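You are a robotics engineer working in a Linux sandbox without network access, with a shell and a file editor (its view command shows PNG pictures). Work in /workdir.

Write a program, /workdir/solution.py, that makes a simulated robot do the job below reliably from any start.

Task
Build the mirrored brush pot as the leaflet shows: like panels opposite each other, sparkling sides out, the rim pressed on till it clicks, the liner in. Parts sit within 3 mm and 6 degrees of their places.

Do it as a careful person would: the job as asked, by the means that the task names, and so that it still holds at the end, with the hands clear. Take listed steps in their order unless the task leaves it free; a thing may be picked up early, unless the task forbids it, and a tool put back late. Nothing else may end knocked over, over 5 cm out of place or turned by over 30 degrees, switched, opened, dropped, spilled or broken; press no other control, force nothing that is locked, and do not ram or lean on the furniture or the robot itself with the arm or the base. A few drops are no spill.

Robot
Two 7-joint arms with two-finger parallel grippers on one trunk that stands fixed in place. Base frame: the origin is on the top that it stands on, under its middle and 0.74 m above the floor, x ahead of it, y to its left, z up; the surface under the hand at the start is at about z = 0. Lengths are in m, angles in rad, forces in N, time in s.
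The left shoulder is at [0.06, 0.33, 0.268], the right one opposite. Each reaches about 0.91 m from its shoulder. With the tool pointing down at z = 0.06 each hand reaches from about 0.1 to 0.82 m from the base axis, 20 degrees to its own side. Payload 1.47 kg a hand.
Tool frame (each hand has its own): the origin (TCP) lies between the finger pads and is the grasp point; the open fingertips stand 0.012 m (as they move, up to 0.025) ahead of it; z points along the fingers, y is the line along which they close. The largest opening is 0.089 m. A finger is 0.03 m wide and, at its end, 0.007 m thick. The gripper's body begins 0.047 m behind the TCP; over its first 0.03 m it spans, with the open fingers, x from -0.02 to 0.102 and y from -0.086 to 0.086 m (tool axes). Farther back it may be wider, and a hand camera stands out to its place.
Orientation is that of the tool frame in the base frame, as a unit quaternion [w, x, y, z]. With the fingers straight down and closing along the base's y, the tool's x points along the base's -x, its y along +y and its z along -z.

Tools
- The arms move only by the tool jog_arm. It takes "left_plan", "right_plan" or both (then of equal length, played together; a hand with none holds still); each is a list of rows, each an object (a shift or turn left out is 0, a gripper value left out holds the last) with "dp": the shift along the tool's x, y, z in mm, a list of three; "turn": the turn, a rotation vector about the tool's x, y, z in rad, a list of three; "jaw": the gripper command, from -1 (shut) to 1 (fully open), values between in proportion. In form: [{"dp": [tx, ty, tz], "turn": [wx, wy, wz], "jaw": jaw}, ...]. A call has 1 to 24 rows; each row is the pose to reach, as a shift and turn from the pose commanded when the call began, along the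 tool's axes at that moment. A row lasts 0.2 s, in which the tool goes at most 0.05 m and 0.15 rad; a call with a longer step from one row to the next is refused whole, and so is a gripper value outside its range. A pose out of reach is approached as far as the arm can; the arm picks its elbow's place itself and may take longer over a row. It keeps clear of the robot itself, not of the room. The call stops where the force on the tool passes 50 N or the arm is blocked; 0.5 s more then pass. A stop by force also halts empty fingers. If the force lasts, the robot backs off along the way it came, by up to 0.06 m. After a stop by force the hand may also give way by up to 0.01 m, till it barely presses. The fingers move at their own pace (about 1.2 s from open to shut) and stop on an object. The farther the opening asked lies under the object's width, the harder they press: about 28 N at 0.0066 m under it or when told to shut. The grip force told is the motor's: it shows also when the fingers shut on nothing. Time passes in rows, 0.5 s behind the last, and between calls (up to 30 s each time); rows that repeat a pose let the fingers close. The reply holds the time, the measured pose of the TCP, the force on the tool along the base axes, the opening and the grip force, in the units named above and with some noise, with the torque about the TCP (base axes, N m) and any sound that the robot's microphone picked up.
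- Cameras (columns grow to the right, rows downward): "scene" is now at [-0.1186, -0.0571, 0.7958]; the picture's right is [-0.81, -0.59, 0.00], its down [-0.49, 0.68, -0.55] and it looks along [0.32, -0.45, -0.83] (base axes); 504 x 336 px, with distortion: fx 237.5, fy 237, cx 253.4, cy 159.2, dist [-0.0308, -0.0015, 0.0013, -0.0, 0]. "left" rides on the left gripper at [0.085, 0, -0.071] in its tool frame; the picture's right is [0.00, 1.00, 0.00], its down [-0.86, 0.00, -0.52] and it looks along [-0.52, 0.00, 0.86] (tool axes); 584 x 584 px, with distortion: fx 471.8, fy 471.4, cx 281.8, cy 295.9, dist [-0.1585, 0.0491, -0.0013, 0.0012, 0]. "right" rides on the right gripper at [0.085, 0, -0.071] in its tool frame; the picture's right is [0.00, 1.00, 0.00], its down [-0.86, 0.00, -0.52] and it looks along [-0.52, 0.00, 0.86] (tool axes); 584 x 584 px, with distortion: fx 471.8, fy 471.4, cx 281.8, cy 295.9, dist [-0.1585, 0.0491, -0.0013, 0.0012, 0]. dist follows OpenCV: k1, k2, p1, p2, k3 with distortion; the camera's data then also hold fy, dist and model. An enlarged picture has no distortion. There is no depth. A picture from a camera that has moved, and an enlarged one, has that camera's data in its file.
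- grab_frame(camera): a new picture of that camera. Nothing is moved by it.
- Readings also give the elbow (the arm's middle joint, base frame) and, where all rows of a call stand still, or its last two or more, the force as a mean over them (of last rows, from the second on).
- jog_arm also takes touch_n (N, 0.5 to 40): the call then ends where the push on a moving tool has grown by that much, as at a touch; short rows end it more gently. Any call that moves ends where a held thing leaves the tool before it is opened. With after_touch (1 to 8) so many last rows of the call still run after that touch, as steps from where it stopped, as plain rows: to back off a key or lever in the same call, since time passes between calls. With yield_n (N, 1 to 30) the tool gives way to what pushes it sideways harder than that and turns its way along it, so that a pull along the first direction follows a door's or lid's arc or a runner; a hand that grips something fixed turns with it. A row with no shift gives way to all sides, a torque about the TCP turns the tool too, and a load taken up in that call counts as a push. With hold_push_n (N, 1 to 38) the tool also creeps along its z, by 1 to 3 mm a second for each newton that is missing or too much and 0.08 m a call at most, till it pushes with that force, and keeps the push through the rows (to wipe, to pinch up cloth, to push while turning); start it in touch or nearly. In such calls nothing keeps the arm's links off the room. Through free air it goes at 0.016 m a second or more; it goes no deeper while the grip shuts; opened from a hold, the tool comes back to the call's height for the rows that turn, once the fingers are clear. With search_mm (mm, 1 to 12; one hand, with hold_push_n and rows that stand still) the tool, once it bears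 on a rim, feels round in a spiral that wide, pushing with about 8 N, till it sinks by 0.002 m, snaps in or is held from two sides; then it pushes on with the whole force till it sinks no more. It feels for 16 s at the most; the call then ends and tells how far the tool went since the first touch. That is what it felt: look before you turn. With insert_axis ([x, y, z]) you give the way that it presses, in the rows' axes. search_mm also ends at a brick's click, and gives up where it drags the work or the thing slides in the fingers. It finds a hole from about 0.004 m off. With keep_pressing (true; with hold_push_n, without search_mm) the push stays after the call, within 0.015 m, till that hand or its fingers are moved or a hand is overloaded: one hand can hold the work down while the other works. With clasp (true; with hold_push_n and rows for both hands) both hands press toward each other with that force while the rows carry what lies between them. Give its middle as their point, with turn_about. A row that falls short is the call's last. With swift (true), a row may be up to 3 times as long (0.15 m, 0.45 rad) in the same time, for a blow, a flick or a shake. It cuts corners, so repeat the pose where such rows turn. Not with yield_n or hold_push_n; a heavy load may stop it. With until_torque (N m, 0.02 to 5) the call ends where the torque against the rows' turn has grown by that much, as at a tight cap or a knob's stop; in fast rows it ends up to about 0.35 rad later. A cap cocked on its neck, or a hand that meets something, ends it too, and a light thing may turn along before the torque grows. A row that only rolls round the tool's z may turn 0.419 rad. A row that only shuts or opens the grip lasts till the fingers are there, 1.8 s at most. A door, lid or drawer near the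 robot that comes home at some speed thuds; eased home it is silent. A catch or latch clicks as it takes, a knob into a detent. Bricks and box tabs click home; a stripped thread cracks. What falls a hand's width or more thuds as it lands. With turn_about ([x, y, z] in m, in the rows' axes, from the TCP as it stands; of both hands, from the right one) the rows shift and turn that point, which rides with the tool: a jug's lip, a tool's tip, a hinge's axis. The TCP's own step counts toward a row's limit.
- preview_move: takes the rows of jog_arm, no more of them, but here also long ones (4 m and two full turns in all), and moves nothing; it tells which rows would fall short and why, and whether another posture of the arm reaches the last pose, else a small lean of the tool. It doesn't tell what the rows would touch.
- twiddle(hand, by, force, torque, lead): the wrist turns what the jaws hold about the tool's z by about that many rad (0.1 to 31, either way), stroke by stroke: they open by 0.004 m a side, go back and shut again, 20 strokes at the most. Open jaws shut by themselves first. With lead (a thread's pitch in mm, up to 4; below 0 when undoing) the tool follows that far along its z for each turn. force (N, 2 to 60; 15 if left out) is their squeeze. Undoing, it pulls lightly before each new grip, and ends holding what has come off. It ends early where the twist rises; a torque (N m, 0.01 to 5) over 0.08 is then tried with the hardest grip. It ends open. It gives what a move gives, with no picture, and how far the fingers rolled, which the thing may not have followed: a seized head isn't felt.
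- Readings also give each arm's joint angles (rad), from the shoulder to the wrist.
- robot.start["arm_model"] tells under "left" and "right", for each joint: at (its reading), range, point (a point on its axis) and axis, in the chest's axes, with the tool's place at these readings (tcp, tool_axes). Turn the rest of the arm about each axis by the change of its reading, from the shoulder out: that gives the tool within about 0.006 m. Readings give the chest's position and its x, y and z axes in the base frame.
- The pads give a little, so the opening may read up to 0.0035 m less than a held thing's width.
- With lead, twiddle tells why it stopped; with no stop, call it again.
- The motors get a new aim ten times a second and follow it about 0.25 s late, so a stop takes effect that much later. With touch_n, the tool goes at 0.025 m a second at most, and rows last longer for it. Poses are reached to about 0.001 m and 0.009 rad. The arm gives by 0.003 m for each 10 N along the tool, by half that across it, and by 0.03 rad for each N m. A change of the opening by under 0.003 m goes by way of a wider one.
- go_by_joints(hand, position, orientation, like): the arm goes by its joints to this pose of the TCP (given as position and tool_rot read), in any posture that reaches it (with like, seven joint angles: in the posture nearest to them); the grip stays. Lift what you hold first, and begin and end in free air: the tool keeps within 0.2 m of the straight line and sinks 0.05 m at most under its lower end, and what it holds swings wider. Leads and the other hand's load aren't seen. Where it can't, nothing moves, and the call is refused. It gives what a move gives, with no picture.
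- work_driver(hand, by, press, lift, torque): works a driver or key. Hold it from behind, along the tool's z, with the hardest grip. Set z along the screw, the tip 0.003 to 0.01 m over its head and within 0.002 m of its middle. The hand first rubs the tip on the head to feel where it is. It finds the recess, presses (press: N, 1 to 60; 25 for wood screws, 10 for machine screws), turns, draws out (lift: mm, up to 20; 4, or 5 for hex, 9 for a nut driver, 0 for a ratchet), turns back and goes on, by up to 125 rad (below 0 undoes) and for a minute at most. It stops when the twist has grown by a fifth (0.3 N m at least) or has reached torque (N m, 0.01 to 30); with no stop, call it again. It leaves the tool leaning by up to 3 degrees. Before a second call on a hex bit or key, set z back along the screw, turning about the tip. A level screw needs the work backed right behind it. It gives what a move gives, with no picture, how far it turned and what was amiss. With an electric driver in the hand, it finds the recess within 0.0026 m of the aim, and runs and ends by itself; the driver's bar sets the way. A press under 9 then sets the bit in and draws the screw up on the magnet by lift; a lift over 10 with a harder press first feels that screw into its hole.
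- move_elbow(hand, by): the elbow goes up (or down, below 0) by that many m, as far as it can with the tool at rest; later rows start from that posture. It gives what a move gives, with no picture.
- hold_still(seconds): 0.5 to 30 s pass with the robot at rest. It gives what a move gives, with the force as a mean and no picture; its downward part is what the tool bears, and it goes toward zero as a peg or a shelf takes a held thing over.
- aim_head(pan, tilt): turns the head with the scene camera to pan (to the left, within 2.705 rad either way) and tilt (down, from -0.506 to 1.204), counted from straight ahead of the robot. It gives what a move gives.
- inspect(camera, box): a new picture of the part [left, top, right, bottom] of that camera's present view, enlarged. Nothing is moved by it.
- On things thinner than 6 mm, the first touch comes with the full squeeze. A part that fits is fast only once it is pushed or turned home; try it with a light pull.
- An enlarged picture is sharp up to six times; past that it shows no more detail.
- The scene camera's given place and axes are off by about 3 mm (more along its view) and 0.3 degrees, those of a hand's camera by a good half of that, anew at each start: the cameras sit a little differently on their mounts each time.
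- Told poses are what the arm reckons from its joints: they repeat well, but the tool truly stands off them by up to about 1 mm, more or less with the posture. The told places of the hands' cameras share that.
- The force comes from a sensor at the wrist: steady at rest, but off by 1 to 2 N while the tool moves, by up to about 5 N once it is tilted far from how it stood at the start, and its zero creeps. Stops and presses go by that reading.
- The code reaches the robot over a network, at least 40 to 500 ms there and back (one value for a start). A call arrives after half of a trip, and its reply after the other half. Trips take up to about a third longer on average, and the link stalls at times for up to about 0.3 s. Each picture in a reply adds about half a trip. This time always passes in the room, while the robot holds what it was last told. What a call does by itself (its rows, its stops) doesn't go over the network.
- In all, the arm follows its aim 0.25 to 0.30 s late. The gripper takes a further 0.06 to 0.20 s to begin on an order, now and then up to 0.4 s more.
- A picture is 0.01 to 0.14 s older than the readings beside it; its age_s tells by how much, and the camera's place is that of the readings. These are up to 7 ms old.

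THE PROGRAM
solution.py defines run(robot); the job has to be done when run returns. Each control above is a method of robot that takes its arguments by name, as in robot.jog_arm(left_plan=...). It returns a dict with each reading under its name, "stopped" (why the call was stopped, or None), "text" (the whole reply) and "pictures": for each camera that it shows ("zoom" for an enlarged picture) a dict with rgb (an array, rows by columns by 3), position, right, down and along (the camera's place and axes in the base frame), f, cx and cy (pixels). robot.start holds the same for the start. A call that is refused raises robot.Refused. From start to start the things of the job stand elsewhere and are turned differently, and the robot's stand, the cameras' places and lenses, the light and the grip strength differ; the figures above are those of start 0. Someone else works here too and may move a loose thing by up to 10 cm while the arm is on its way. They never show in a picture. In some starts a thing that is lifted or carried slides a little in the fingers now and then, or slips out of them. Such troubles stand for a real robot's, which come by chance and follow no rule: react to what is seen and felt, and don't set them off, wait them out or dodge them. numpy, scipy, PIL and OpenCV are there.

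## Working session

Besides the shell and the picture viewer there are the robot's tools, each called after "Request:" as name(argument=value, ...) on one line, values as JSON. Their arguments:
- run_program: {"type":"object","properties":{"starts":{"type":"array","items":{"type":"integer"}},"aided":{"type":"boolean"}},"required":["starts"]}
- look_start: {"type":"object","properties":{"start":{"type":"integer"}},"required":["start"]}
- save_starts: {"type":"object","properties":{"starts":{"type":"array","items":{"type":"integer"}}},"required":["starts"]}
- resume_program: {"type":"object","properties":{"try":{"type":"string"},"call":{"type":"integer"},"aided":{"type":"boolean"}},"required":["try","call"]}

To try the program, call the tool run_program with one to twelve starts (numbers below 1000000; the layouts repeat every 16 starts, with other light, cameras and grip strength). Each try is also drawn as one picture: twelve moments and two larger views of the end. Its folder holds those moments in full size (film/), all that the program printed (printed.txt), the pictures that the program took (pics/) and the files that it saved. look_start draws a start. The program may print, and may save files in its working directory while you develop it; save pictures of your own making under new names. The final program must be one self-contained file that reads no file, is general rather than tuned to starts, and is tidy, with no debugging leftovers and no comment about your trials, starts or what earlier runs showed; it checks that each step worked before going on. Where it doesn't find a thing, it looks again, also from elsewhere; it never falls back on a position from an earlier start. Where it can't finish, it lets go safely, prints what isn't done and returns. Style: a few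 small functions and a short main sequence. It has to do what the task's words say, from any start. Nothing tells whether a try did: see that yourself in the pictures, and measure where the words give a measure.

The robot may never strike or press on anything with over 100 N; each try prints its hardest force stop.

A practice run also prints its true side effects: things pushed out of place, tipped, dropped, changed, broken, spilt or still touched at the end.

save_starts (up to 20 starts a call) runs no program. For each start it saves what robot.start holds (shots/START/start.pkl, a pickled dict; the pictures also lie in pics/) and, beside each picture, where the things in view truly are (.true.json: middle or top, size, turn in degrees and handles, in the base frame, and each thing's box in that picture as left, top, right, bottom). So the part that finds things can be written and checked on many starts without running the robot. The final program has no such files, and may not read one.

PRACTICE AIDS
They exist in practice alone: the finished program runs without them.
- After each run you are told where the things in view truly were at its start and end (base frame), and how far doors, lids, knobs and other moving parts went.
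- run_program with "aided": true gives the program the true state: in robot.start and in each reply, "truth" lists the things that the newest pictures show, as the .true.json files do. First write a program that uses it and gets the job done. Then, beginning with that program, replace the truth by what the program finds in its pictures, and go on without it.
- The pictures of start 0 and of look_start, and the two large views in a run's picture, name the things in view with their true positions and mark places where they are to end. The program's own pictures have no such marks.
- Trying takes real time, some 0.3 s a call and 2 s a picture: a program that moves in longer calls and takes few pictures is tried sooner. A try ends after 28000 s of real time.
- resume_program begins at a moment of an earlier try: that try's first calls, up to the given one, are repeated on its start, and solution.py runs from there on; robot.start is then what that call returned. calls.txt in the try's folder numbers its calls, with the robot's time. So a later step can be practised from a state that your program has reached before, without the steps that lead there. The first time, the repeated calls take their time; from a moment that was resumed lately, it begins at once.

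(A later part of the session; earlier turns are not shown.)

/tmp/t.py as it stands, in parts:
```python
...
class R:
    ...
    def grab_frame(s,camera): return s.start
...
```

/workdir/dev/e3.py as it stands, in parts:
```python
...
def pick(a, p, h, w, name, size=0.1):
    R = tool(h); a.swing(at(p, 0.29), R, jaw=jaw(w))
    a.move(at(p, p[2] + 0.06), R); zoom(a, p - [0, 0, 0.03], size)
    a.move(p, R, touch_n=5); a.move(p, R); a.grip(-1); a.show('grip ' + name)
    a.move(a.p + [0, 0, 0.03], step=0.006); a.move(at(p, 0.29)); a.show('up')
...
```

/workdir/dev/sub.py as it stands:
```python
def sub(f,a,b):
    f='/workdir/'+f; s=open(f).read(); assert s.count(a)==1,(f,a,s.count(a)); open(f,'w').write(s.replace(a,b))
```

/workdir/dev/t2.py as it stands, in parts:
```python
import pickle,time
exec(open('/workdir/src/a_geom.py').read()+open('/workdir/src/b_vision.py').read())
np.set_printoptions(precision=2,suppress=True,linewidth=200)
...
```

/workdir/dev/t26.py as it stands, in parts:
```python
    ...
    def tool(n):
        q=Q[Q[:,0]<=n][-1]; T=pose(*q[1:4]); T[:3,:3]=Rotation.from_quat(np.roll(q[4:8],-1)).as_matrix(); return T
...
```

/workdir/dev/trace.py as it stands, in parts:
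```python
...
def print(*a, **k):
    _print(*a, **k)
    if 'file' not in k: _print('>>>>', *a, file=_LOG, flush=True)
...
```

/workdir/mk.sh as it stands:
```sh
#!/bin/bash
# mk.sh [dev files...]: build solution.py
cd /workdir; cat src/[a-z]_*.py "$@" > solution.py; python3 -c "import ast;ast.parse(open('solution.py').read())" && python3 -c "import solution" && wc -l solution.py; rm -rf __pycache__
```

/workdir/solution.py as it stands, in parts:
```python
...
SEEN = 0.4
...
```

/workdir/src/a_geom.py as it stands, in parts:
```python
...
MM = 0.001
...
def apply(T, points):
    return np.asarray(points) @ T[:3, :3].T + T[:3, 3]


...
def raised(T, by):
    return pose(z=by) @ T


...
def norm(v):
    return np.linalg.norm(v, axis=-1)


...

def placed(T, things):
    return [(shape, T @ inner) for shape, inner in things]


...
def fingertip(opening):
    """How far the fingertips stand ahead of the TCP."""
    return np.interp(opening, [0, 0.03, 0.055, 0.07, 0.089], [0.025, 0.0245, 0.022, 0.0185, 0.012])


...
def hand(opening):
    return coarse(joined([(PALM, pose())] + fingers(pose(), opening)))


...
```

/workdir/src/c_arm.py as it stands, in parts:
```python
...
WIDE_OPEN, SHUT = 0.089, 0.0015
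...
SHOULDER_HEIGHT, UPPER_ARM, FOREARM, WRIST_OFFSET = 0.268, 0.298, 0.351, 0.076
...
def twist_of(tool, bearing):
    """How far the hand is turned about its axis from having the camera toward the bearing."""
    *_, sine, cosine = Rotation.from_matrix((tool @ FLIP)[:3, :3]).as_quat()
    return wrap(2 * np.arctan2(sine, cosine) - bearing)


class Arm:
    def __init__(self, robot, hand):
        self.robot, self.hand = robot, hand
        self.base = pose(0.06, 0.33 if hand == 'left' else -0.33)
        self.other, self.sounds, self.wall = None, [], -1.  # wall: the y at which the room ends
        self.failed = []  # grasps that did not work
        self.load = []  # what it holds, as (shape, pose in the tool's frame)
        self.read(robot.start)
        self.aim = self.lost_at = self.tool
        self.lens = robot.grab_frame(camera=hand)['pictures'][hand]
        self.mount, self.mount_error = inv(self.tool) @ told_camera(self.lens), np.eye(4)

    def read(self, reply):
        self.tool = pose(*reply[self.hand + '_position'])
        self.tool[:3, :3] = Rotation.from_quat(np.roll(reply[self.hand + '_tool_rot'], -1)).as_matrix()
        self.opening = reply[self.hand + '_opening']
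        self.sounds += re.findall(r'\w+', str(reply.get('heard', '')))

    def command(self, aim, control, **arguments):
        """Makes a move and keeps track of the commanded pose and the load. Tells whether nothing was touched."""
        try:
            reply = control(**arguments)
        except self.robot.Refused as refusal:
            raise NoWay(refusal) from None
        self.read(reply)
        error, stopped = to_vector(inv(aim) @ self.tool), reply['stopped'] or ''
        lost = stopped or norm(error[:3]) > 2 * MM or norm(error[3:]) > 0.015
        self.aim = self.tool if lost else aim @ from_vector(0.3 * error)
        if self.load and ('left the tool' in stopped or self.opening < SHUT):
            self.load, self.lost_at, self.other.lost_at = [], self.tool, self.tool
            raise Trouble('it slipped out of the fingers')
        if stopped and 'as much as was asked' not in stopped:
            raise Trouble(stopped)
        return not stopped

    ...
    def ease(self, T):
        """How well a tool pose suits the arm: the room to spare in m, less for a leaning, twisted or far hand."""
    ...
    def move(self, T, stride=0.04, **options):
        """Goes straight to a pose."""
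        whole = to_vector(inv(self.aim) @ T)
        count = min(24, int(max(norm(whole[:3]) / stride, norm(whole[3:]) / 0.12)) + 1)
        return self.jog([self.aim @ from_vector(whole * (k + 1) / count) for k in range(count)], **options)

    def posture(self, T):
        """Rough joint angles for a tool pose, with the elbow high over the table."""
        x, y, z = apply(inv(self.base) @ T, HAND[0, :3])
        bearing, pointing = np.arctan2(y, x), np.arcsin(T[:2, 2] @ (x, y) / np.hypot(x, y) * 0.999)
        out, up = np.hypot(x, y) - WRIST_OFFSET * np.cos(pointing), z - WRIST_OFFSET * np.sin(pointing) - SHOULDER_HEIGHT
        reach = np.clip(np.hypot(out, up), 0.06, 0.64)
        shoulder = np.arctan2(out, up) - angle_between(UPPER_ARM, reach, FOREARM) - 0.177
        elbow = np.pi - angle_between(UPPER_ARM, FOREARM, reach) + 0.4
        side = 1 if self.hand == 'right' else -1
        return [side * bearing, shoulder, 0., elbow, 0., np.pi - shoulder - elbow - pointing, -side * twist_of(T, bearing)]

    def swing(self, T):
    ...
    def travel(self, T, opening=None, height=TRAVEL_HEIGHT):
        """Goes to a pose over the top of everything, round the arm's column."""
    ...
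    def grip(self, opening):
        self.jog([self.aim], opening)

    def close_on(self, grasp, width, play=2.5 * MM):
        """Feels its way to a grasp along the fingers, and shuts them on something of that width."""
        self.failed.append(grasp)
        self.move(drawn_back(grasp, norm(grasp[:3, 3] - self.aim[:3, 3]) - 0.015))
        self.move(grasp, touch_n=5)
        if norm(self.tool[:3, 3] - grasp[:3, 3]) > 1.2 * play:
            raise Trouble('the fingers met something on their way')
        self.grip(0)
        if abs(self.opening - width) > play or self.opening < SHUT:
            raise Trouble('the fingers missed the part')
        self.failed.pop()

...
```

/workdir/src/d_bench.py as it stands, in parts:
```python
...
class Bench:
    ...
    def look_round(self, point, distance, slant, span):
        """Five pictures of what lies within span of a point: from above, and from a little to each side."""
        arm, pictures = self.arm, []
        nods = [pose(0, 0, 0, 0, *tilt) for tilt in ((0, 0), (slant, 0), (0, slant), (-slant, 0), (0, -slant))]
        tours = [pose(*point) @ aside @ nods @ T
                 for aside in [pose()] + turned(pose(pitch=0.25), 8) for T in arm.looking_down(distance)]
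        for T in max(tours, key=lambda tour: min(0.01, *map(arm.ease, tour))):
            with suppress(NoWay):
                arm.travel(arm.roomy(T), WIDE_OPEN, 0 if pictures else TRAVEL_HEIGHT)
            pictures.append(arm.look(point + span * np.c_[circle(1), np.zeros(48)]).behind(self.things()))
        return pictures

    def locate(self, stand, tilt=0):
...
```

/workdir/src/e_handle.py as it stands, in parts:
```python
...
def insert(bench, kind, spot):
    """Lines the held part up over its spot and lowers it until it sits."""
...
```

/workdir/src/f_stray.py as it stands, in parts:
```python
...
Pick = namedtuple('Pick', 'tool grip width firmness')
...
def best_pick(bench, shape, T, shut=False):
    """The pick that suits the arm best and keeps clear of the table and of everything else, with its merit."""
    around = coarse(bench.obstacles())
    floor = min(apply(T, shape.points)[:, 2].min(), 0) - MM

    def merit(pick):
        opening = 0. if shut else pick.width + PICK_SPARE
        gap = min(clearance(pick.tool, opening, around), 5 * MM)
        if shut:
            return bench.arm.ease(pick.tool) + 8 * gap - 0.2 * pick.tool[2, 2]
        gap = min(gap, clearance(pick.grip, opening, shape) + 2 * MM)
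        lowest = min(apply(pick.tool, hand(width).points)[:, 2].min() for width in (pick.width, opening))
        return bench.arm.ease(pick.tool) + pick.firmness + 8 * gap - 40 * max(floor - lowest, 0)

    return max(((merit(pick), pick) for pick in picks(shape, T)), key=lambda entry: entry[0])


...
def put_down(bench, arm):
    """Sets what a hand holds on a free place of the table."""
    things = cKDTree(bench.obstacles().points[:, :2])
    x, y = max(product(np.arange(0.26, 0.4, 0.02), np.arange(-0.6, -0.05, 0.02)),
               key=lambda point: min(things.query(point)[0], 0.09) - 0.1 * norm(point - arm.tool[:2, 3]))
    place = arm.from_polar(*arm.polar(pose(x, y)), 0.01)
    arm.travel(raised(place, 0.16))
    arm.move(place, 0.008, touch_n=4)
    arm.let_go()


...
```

```bash
cd /workdir && for f in runs/0*/log.txt; do grep -v LEFT $f | grep -E "grip.* o(5[7-9]|6[0-3])\.[0-9] g(1[5-9]|2|3)" | head -2 | sed "s#^#$(echo $f | cut -d/ -f2) #" | cut -c1-140; done | head -30; echo; for f in runs/0*/log.txt; do grep -E "fit_anyhow.* panel 0.[4-9].*tilt (8[89]|9[01])/" $f | tail -1 | sed "s#^#$(echo $f | cut -d/ -f2) #" | cut -c1-170; done
```

```text
032_start50 259 t460 command<grip [  91.3 -561.    53.7] F [-0.4  0.   0.4] o61.6 g27 e561 q7 0.79  
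032_start52 390 t692 command<grip [ 272.2 -509.1   21.1] F [-1.5 -0.1  3.6] o61.6 g28 e565 q7 -1.76  
032_start55 489 t956 command<grip [ 246.3 -444.    45.5] F [-0.1  0.5  0.3] o61.6 g27 e562 q7 -2.43  
032_start55 535 t1073 command<grip [ 245.9 -447.    46.5] F [0.4 0.9 0.6] o61.6 g26 e561 q7 -2.46  

026_start48    fit#188 pic801 fit_anyhow<find_stray panel 0.57 [ 1.5 -1.4  1.5 -0.9  0.2 -0.1] ERR [-0.4  0.4 -0.7] yaw 81.8 tilt 90/90.6 0.9s
032_start50    fit#95 pic243 fit_anyhow<find_stray panel 0.53 [ 0.6 -1.5 -1.3 -0.2 -0.2 -1.1] ERR [-0.3 -0.4 -0.4] yaw 0.5 tilt 90/90.4 14.9s
032_start52    fit#144 pic374 fit_anyhow<find_stray panel 0.45 [ 0.3 -0.1 -0.3 -0.1  0.3  0.7] ERR [-0.8 -0.3 -1. ] yaw -179.5 tilt 90/89.8 13.4s
032_start58    fit#178 pic1117 fit_anyhow<find_stray panel 0.51 [ 2.7  1.9  0.3 -0.4 -0.2  5.1] ERR [ 0.6  0.4 -1.9] yaw -0.0 tilt 90/89.6 11.4s
040_start58    fit#15 pic151 fit_anyhow<find_stray panel 0.47 [-0.2  0.9 -0.4  1.3 -0.5 -0.3] ERR [ 1.2  1.3 -0.7] yaw -179.9 tilt 90/89.2 15.0s
041_start58    fit#23 pic237 fit_anyhow<find_stray panel 0.46 [ 1.4 -0.2 -0.   0.1 -0.5  5.5] ERR [ 0.9  1.  -0.3] yaw -0.1 tilt 90/88.8 10.0s
042_start58    fit#38 pic266 fit_anyhow<find_stray panel 0.49 [ 0.2 -0.8 -1.2 -1.3 -0.5  2.7] ERR [-0.7 -0.3 -0.1] yaw 0.6 tilt 90/90.2 14.2s
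```

```bash
cd /workdir && sed -n '278,284p' runs/042_start58/calls.txt | cut -c1-200; grep -n -c . runs/042_start58/calls.txt; grep -nE "touch_n|touch" runs/042_start58/calls.txt | tail -8 | cut -c1-200; head -3 runs/042_start58/calls.txt | cut -c1-200
```

```text
278 487.2 s go_by_joints
279 488.0 s jog_arm
280 488.1 s inspect
281 489.6 s go_by_joints
282 490.4 s jog_arm
283 490.5 s inspect
284 521.3 s jog_arm
534
1 0.1 s grab_frame
2 0.2 s grab_frame
3 1.6 s jog_arm
```

```bash
cd /workdir && sed -n '492,498p' runs/042_start58/calls.txt; cat > dev/x3.py <<'EOF'


def _run(robot):
    arm = Arm(robot, 'right'); arm.other = arm
    def st(label):
        T = robot.grab_frame(camera='scene')['truth'] + robot.grab_frame(camera='right')['truth']
        print(label, 'o%.1f' % (arm.opening * 1000), arm.tool[:3, 3] * 1000, {(tuple(t['centre']), t['yaw'], t['tilt']) for t in T if 'r panel' in t['name'] and t['tilt'] > 20})
    st('before')
    for o in 0.068, 0.064, 0.060, 0.056, 0.052:
        arm.grip(o); st(o)
EOF
./mk.sh dev/res.py dev/trace.py dev/x3.py
```

```text
492 1042.3 s jog_arm
493 1043.8 s jog_arm
494 1044.6 s jog_arm
495 1051.0 s jog_arm
496 1053.4 s jog_arm
497 1055.6 s jog_arm
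498 1057.8 s jog_arm
1573 solution.py
```

Request:
resume_program(try="042_start58", call=495, aided=true)

```text
start 58: the program ran to its end; ended at 1059 s after 18 calls; force stops 0; side effects: pot panel0 is still touched; picture: runs/043_start58/film.png
truly, at the start (base frame, m): stone pot foot middle [0.258, -0.48, 0.012], turned -89.0 degrees; grooved post middle [0.025, -0.45, 0.079], turned -163.0 degrees; crushed mirror panel middle [0.176, -0.607, 0.064], turned -93.0 degrees; grooved post middle [0.041, -0.505, 0.079], turned -163.0 degrees; glitter panel middle [0.168, -0.7, 0.064], turned -93.0 degrees; crushed mirror panel middle [0.228, -0.609, 0.064], turned -93.0 degrees; grooved post middle [0.097, -0.489, 0.079], turned -163.0 degrees; glitter panel middle [0.22, -0.703, 0.064], turned -93.0 degrees; teal pot liner middle [0.161, -0.849, 0.068], turned -78.0 degrees; square pot rim middle [0.06, -0.206, 0.009], turned -155.0 degrees; braced canvas middle [0.22, -0.055, 0.008], turned 0.0 degrees; short frame moulding middle [0.225, 0.067, 0.011], turned -180.0 degrees; panel block middle [0.198, -0.655, 0.017], turned -93.0 degrees; short frame moulding middle [0.225, 0.145, 0.011], turned -180.0 degrees; post block middle [0.061, -0.469, 0.012], turned -73.0 degrees
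truly, at the end (base frame, m): stone pot foot middle [0.266, -0.48, 0.012], turned -91.0 degrees; crushed mirror panel middle [0.128, -0.49, 0.002], turned 3.0 degrees; glitter panel middle [0.17, -0.7, 0.064], turned -93.0 degrees; teal pot liner middle [0.161, -0.849, 0.068], turned -78.0 degrees; square pot rim middle [0.06, -0.206, 0.009], turned -155.0 degrees; post block middle [0.036, -0.467, 0.012], turned -78.0 degrees; panel block middle [0.198, -0.655, 0.017], turned -93.0 degrees; picture frame leaflet middle [0.519, 0.37, 0.133], turned -90.0 degrees; brush pot leaflet middle [0.487, -0.452, 0.133], turned -90.0 degrees; short frame moulding middle [0.225, 0.145, 0.011], turned -180.0 degrees; long frame moulding middle [0.25, 0.555, 0.015], turned 0.0 degrees
before o74.2 [ 129.6 -525.6   21.3] {((0.128, -0.49, 0.002), 3.0, 90)}
0.068 o68.0 [ 129.5 -525.6   21.3] {((0.128, -0.49, 0.002), 3.0, 90)}
0.064 o63.7 [ 129.6 -525.6   21.2] {((0.128, -0.49, 0.002), 3.0, 90)}
0.06 o61.6 [ 129.5 -525.8   21.6] {((0.128, -0.49, 0.002), 3.0, 90)}
0.056 o61.6 [ 129.4 -525.8   21.7] {((0.128, -0.49, 0.002), 3.0, 90)}
0.052 o61.6 [ 129.3 -525.8   21.8] {((0.128, -0.49, 0.002), 3.0, 90)}
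VERDICT 4 parts, worst mm/deg [0.9 1. ]
```

```bash
cd /workdir && python3 - <<'EOF'
import sys; sys.path.insert(0,'dev')
from sub import sub
sub('dev/x3.py', """    for o in 0.068, 0.064, 0.060, 0.056, 0.052:
        arm.grip(o); st(o)
""", """    for o in 0.057, 0:
        arm.grip(o); st(o)
    arm.move(raised(arm.aim, 0.04), 0.006); st('up')
""")
EOF
./mk.sh dev/res.py dev/trace.py dev/x3.py
```

```text
1574 solution.py
```

Request:
resume_program(try="042_start58", call=495, aided=true)

```text
start 58: the program ran to its end; ended at 1056 s after 10 calls; force stops 0; side effects: none; picture: runs/044_start58/film.png
truly, at the start (base frame, m): stone pot foot middle [0.258, -0.48, 0.012], turned -89.0 degrees; grooved post middle [0.025, -0.45, 0.079], turned -163.0 degrees; crushed mirror panel middle [0.176, -0.607, 0.064], turned -93.0 degrees; grooved post middle [0.041, -0.505, 0.079], turned -163.0 degrees; glitter panel middle [0.168, -0.7, 0.064], turned -93.0 degrees; crushed mirror panel middle [0.228, -0.609, 0.064], turned -93.0 degrees; grooved post middle [0.097, -0.489, 0.079], turned -163.0 degrees; glitter panel middle [0.22, -0.703, 0.064], turned -93.0 degrees; teal pot liner middle [0.161, -0.849, 0.068], turned -78.0 degrees; square pot rim middle [0.06, -0.206, 0.009], turned -155.0 degrees; braced canvas middle [0.22, -0.055, 0.008], turned 0.0 degrees; short frame moulding middle [0.225, 0.067, 0.011], turned -180.0 degrees; panel block middle [0.198, -0.655, 0.017], turned -93.0 degrees; short frame moulding middle [0.225, 0.145, 0.011], turned -180.0 degrees; post block middle [0.061, -0.469, 0.012], turned -73.0 degrees
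truly, at the end (base frame, m): stone pot foot middle [0.266, -0.48, 0.012], turned -91.0 degrees; grooved post middle [0.231, -0.443, 0.079], turned -91.0 degrees; crushed mirror panel middle [0.147, -0.49, 0.002], turned 5.0 degrees; glitter panel middle [0.17, -0.7, 0.064], turned -93.0 degrees; teal pot liner middle [0.161, -0.849, 0.068], turned -78.0 degrees; square pot rim middle [0.06, -0.206, 0.009], turned -155.0 degrees; post block middle [0.036, -0.467, 0.012], turned -78.0 degrees; panel block middle [0.198, -0.655, 0.017], turned -93.0 degrees; picture frame leaflet middle [0.519, 0.37, 0.133], turned -90.0 degrees; brush pot leaflet middle [0.487, -0.452, 0.133], turned -90.0 degrees; short frame moulding middle [0.225, 0.145, 0.011], turned -180.0 degrees; long frame moulding middle [0.25, 0.555, 0.015], turned 0.0 degrees
before o74.2 [ 129.6 -525.6   21.3] {((0.128, -0.49, 0.002), 3.0, 90)}
0.057 o61.6 [ 129.5 -525.8   21.7] {((0.128, -0.49, 0.002), 3.0, 90)}
0 o39.6 [ 129.5 -528.7   27.4] {((0.138, -0.491, 0.003), 5.0, 90), ((0.139, -0.491, 0.003), 5.0, 90)}
~~~~~~~^^^^^^^^^^^^^^^^^^^^^^^^^^^^^^
  File "solution.py", line 620, in move
    return self.jog([self.aim @ from_vector(whole * (k + 1) / count) for k in range(count)], **options)
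           ~~~~~~~~^^^^^^^^^^^^^^^^^^^^^^^^^^^^^^^^^^^^^^^^^^^^^^^^^^^^^^^^^^^^^^^^^^^^^^^^^^^^^^^^^^^^
  File "solution.py", line 612, in jog
    if not self.command(self.aim @ from_vector(steps[-1]), self.robot.jog_arm, **options):
           ~~~~~~~~~~~~^^^^^^^^^^^^^^^^^^^^^^^^^^^^^^^^^^^^^^^^^^^^^^^^^^^^^^^^^^^^^^^^^^
  File "solution.py", line 577, in command
    raise Trouble(stopped)
<run_path>.Trouble: stopped in row 4 (right hand): the held thing left the tool; the commanded pose is now the measured one
```

```bash
cd /workdir && cat > dev/x3.py <<'EOF'


def _run(robot):
    arm = Arm(robot, 'right'); arm.other = arm
    def st(label):
        r = robot.grab_frame(camera='right'); T = r['truth']
        print(label, 'o%.1f' % (arm.opening * 1000), arm.tool[:3, 3] * 1000, robot.hold_still(seconds=0.5)['right_force'], {(tuple(t['centre']), t['yaw'], t['tilt']) for t in T if 'r panel' in t['name'] and t['tilt'] > 20})
    arm.grip(0.066); st(66)
    arm.move(raised(arm.aim, 0.003)); st('up')
    arm.move(raised(arm.aim, -0.012), 0.001, touch_n=3); st('touch')
    arm.grip(0.059); st(59)
    arm.grip(0); st(0)
    arm.move(raised(arm.aim, 0.04), 0.006); st('up')
EOF
./mk.sh dev/res.py dev/trace.py dev/x3.py
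```

```text
1576 solution.py
```

Request:
resume_program(try="042_start58", call=495, aided=true)

```text
start 58: the program ran to its end; ended at 1066 s after 19 calls; force stops 0; side effects: pot panel0 is still touched; picture: runs/045_start58/film.png
truly, at the start (base frame, m): stone pot foot middle [0.258, -0.48, 0.012], turned -89.0 degrees; grooved post middle [0.025, -0.45, 0.079], turned -163.0 degrees; crushed mirror panel middle [0.176, -0.607, 0.064], turned -93.0 degrees; grooved post middle [0.041, -0.505, 0.079], turned -163.0 degrees; glitter panel middle [0.168, -0.7, 0.064], turned -93.0 degrees; crushed mirror panel middle [0.228, -0.609, 0.064], turned -93.0 degrees; grooved post middle [0.097, -0.489, 0.079], turned -163.0 degrees; glitter panel middle [0.22, -0.703, 0.064], turned -93.0 degrees; teal pot liner middle [0.161, -0.849, 0.068], turned -78.0 degrees; square pot rim middle [0.06, -0.206, 0.009], turned -155.0 degrees; braced canvas middle [0.22, -0.055, 0.008], turned 0.0 degrees; short frame moulding middle [0.225, 0.067, 0.011], turned -180.0 degrees; panel block middle [0.198, -0.655, 0.017], turned -93.0 degrees; short frame moulding middle [0.225, 0.145, 0.011], turned -180.0 degrees; post block middle [0.061, -0.469, 0.012], turned -73.0 degrees
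truly, at the end (base frame, m): stone pot foot middle [0.266, -0.48, 0.012], turned -91.0 degrees; grooved post middle [0.231, -0.443, 0.079], turned -91.0 degrees; crushed mirror panel middle [0.128, -0.489, 0.041], turned 3.0 degrees; glitter panel middle [0.17, -0.7, 0.064], turned -93.0 degrees; grooved post middle [0.229, -0.515, 0.079], turned -2.0 degrees; teal pot liner middle [0.161, -0.849, 0.068], turned -78.0 degrees; square pot rim middle [0.06, -0.206, 0.009], turned -155.0 degrees; post block middle [0.036, -0.467, 0.012], turned -78.0 degrees; panel block middle [0.198, -0.655, 0.017], turned -93.0 degrees; picture frame leaflet middle [0.519, 0.37, 0.133], turned -90.0 degrees; brush pot leaflet middle [0.487, -0.452, 0.133], turned -90.0 degrees; short frame moulding middle [0.225, 0.145, 0.011], turned -180.0 degrees; long frame moulding middle [0.25, 0.555, 0.015], turned 0.0 degrees
66 o65.9 [ 129.6 -525.6   21.3] [0.0, -1.2, 0.0] {((0.128, -0.49, 0.002), 3.0, 90)}
up o65.9 [ 129.4 -525.7   23.9] [0.1, -0.9, -0.4] {((0.128, -0.49, 0.002), 3.0, 90)}
touch o65.9 [ 129.7 -526.    20.9] [0.3, -1.2, 0.3] {((0.128, -0.49, 0.002), 3.0, 90)}
59 o61.6 [ 129.4 -526.6   21.5] [-0.2, 0.5, 3.9] {((0.128, -0.49, 0.002), 3.0, 90)}
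0 o61.6 [ 129.3 -526.9   21.6] [-0.4, 0.4, 4.2] {((0.128, -0.49, 0.002), 3.0, 90)}
up o61.6 [ 129.1 -525.7   61. ] [0.1, -1.1, -1.0] {((0.128, -0.489, 0.041), 3.0, 90)}
VERDICT 2 parts, worst mm/deg [0.5 1. ]
```

```bash
cd /workdir && python3 - <<'EOF'
import sys; sys.path.insert(0,'dev')
from sub import sub
sub('src/c_arm.py', """        self.grip(0)
        if abs(self.opening - width) > play or self.opening < SHUT:
""", """        if apply(grasp, (0, 0, fingertip(width)))[2] < 2 * MM:  # a flat thing needs the fingertips right on the table
            self.grip(width + play)
            self.move(raised(grasp, -play), MM, touch_n=3)
        self.squeeze = width - 0.01 if width > 0.03 else 0.
        self.grip(self.squeeze)
        if abs(self.opening - width) > play or self.opening < SHUT:
""")
sub('src/c_arm.py', "or self.opening < SHUT):\n            self.load,", "or self.opening < self.squeeze + SHUT):\n            self.load,")
sub('src/c_arm.py', """        self.read(robot.start)
""", """        self.squeeze = 0.  # the opening asked for while it holds that
        self.read(robot.start)
""")
sub('src/f_stray.py', """    arm.travel(raised(place, 0.16))
    arm.move(place, 0.008, touch_n=4)
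""", """    with suppress(NoWay):
        arm.travel(raised(place, 0.16))
    arm.move(raised(place, 0.16))
    arm.move(place, 0.008, touch_n=4)
""")
EOF
cat src/[a-z]_*.py | grep -v '_log(' | awk 'length>120 {print NR": "length": "$0}'
```

```text
627: 121:         out, up = np.hypot(x, y) - WRIST_OFFSET * np.cos(pointing), z - WRIST_OFFSET * np.sin(pointing) - SHOULDER_HEIGHT
632: 123:         return [side * bearing, shoulder, 0., elbow, 0., np.pi - shoulder - elbow - pointing, -side * twist_of(T, bearing)]
1150: 122:         guesses = [(T, score) for T, score in guesses if score > SEEN / 2 and apply(T, shape.points)[:, 2].min() > -0.015]
1172: 122:                 yield Pick(lying @ grip, grip, width, depth - 0.03 * abs(skew) - 0.15 * norm(pinch[:3, 3] - shape.middle))
```

```bash
cd /workdir && python3 - <<'EOF'
import sys; sys.path.insert(0,'dev')
from sub import sub
sub('src/c_arm.py', """        out, up = np.hypot(x, y) - WRIST_OFFSET * np.cos(pointing), z - WRIST_OFFSET * np.sin(pointing) - SHOULDER_HEIGHT
""", """        out = np.hypot(x, y) - WRIST_OFFSET * np.cos(pointing)
        up = z - SHOULDER_HEIGHT - WRIST_OFFSET * np.sin(pointing)
""")
sub('src/c_arm.py', """        side = 1 if self.hand == 'right' else -1
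        return [side * bearing, shoulder, 0., elbow, 0., np.pi - shoulder - elbow - pointing, -side * twist_of(T, bearing)]
""", """        wrist, side = np.pi - shoulder - elbow - pointing, 1 if self.hand == 'right' else -1
        return [side * bearing, shoulder, 0., elbow, 0., wrist, -side * twist_of(T, bearing)]
""")
sub('src/f_stray.py', """        guesses = [(T, score) for T, score in guesses if score > SEEN / 2 and apply(T, shape.points)[:, 2].min() > -0.015]
""", """        guesses = [(T, score) for T, score in guesses if score > SEEN / 2 and lowest(shape, T) > -0.015]
""")
sub('src/f_stray.py', """                yield Pick(lying @ grip, grip, width, depth - 0.03 * abs(skew) - 0.15 * norm(pinch[:3, 3] - shape.middle))
""", """                firmness = depth - 0.03 * abs(skew) - 0.15 * norm(pinch[:3, 3] - shape.middle)
                yield Pick(lying @ grip, grip, width, firmness)
""")
sub('src/f_stray.py', "floor = min(apply(T, shape.points)[:, 2].min(), 0) - MM", "floor = min(lowest(shape, T), 0) - MM")
sub('src/f_stray.py', """        lowest = min(apply(pick.tool, hand(width).points)[:, 2].min() for width in (pick.width, opening))
        return bench.arm.ease(pick.tool) + pick.firmness + 8 * gap - 40 * max(floor - lowest, 0)
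""", """        tips = min(lowest(hand(width), pick.tool) for width in (pick.width, opening))
        return bench.arm.ease(pick.tool) + pick.firmness + 8 * gap - 40 * max(floor - tips, 0)
""")
sub('src/a_geom.py', """def placed(T, things):
""", """def lowest(shape, T):
    return apply(T, shape.points)[:, 2].min()


def placed(T, things):
""")
EOF
cat src/[a-z]_*.py | grep -v '_log(' | awk 'length>120 {print NR": "length": "$0}'; ./mk.sh dev/trace.py; python3 -m pyflakes solution.py 2>&1 | head
```

```text
1548 solution.py
python3.13: No module named pyflakes
```

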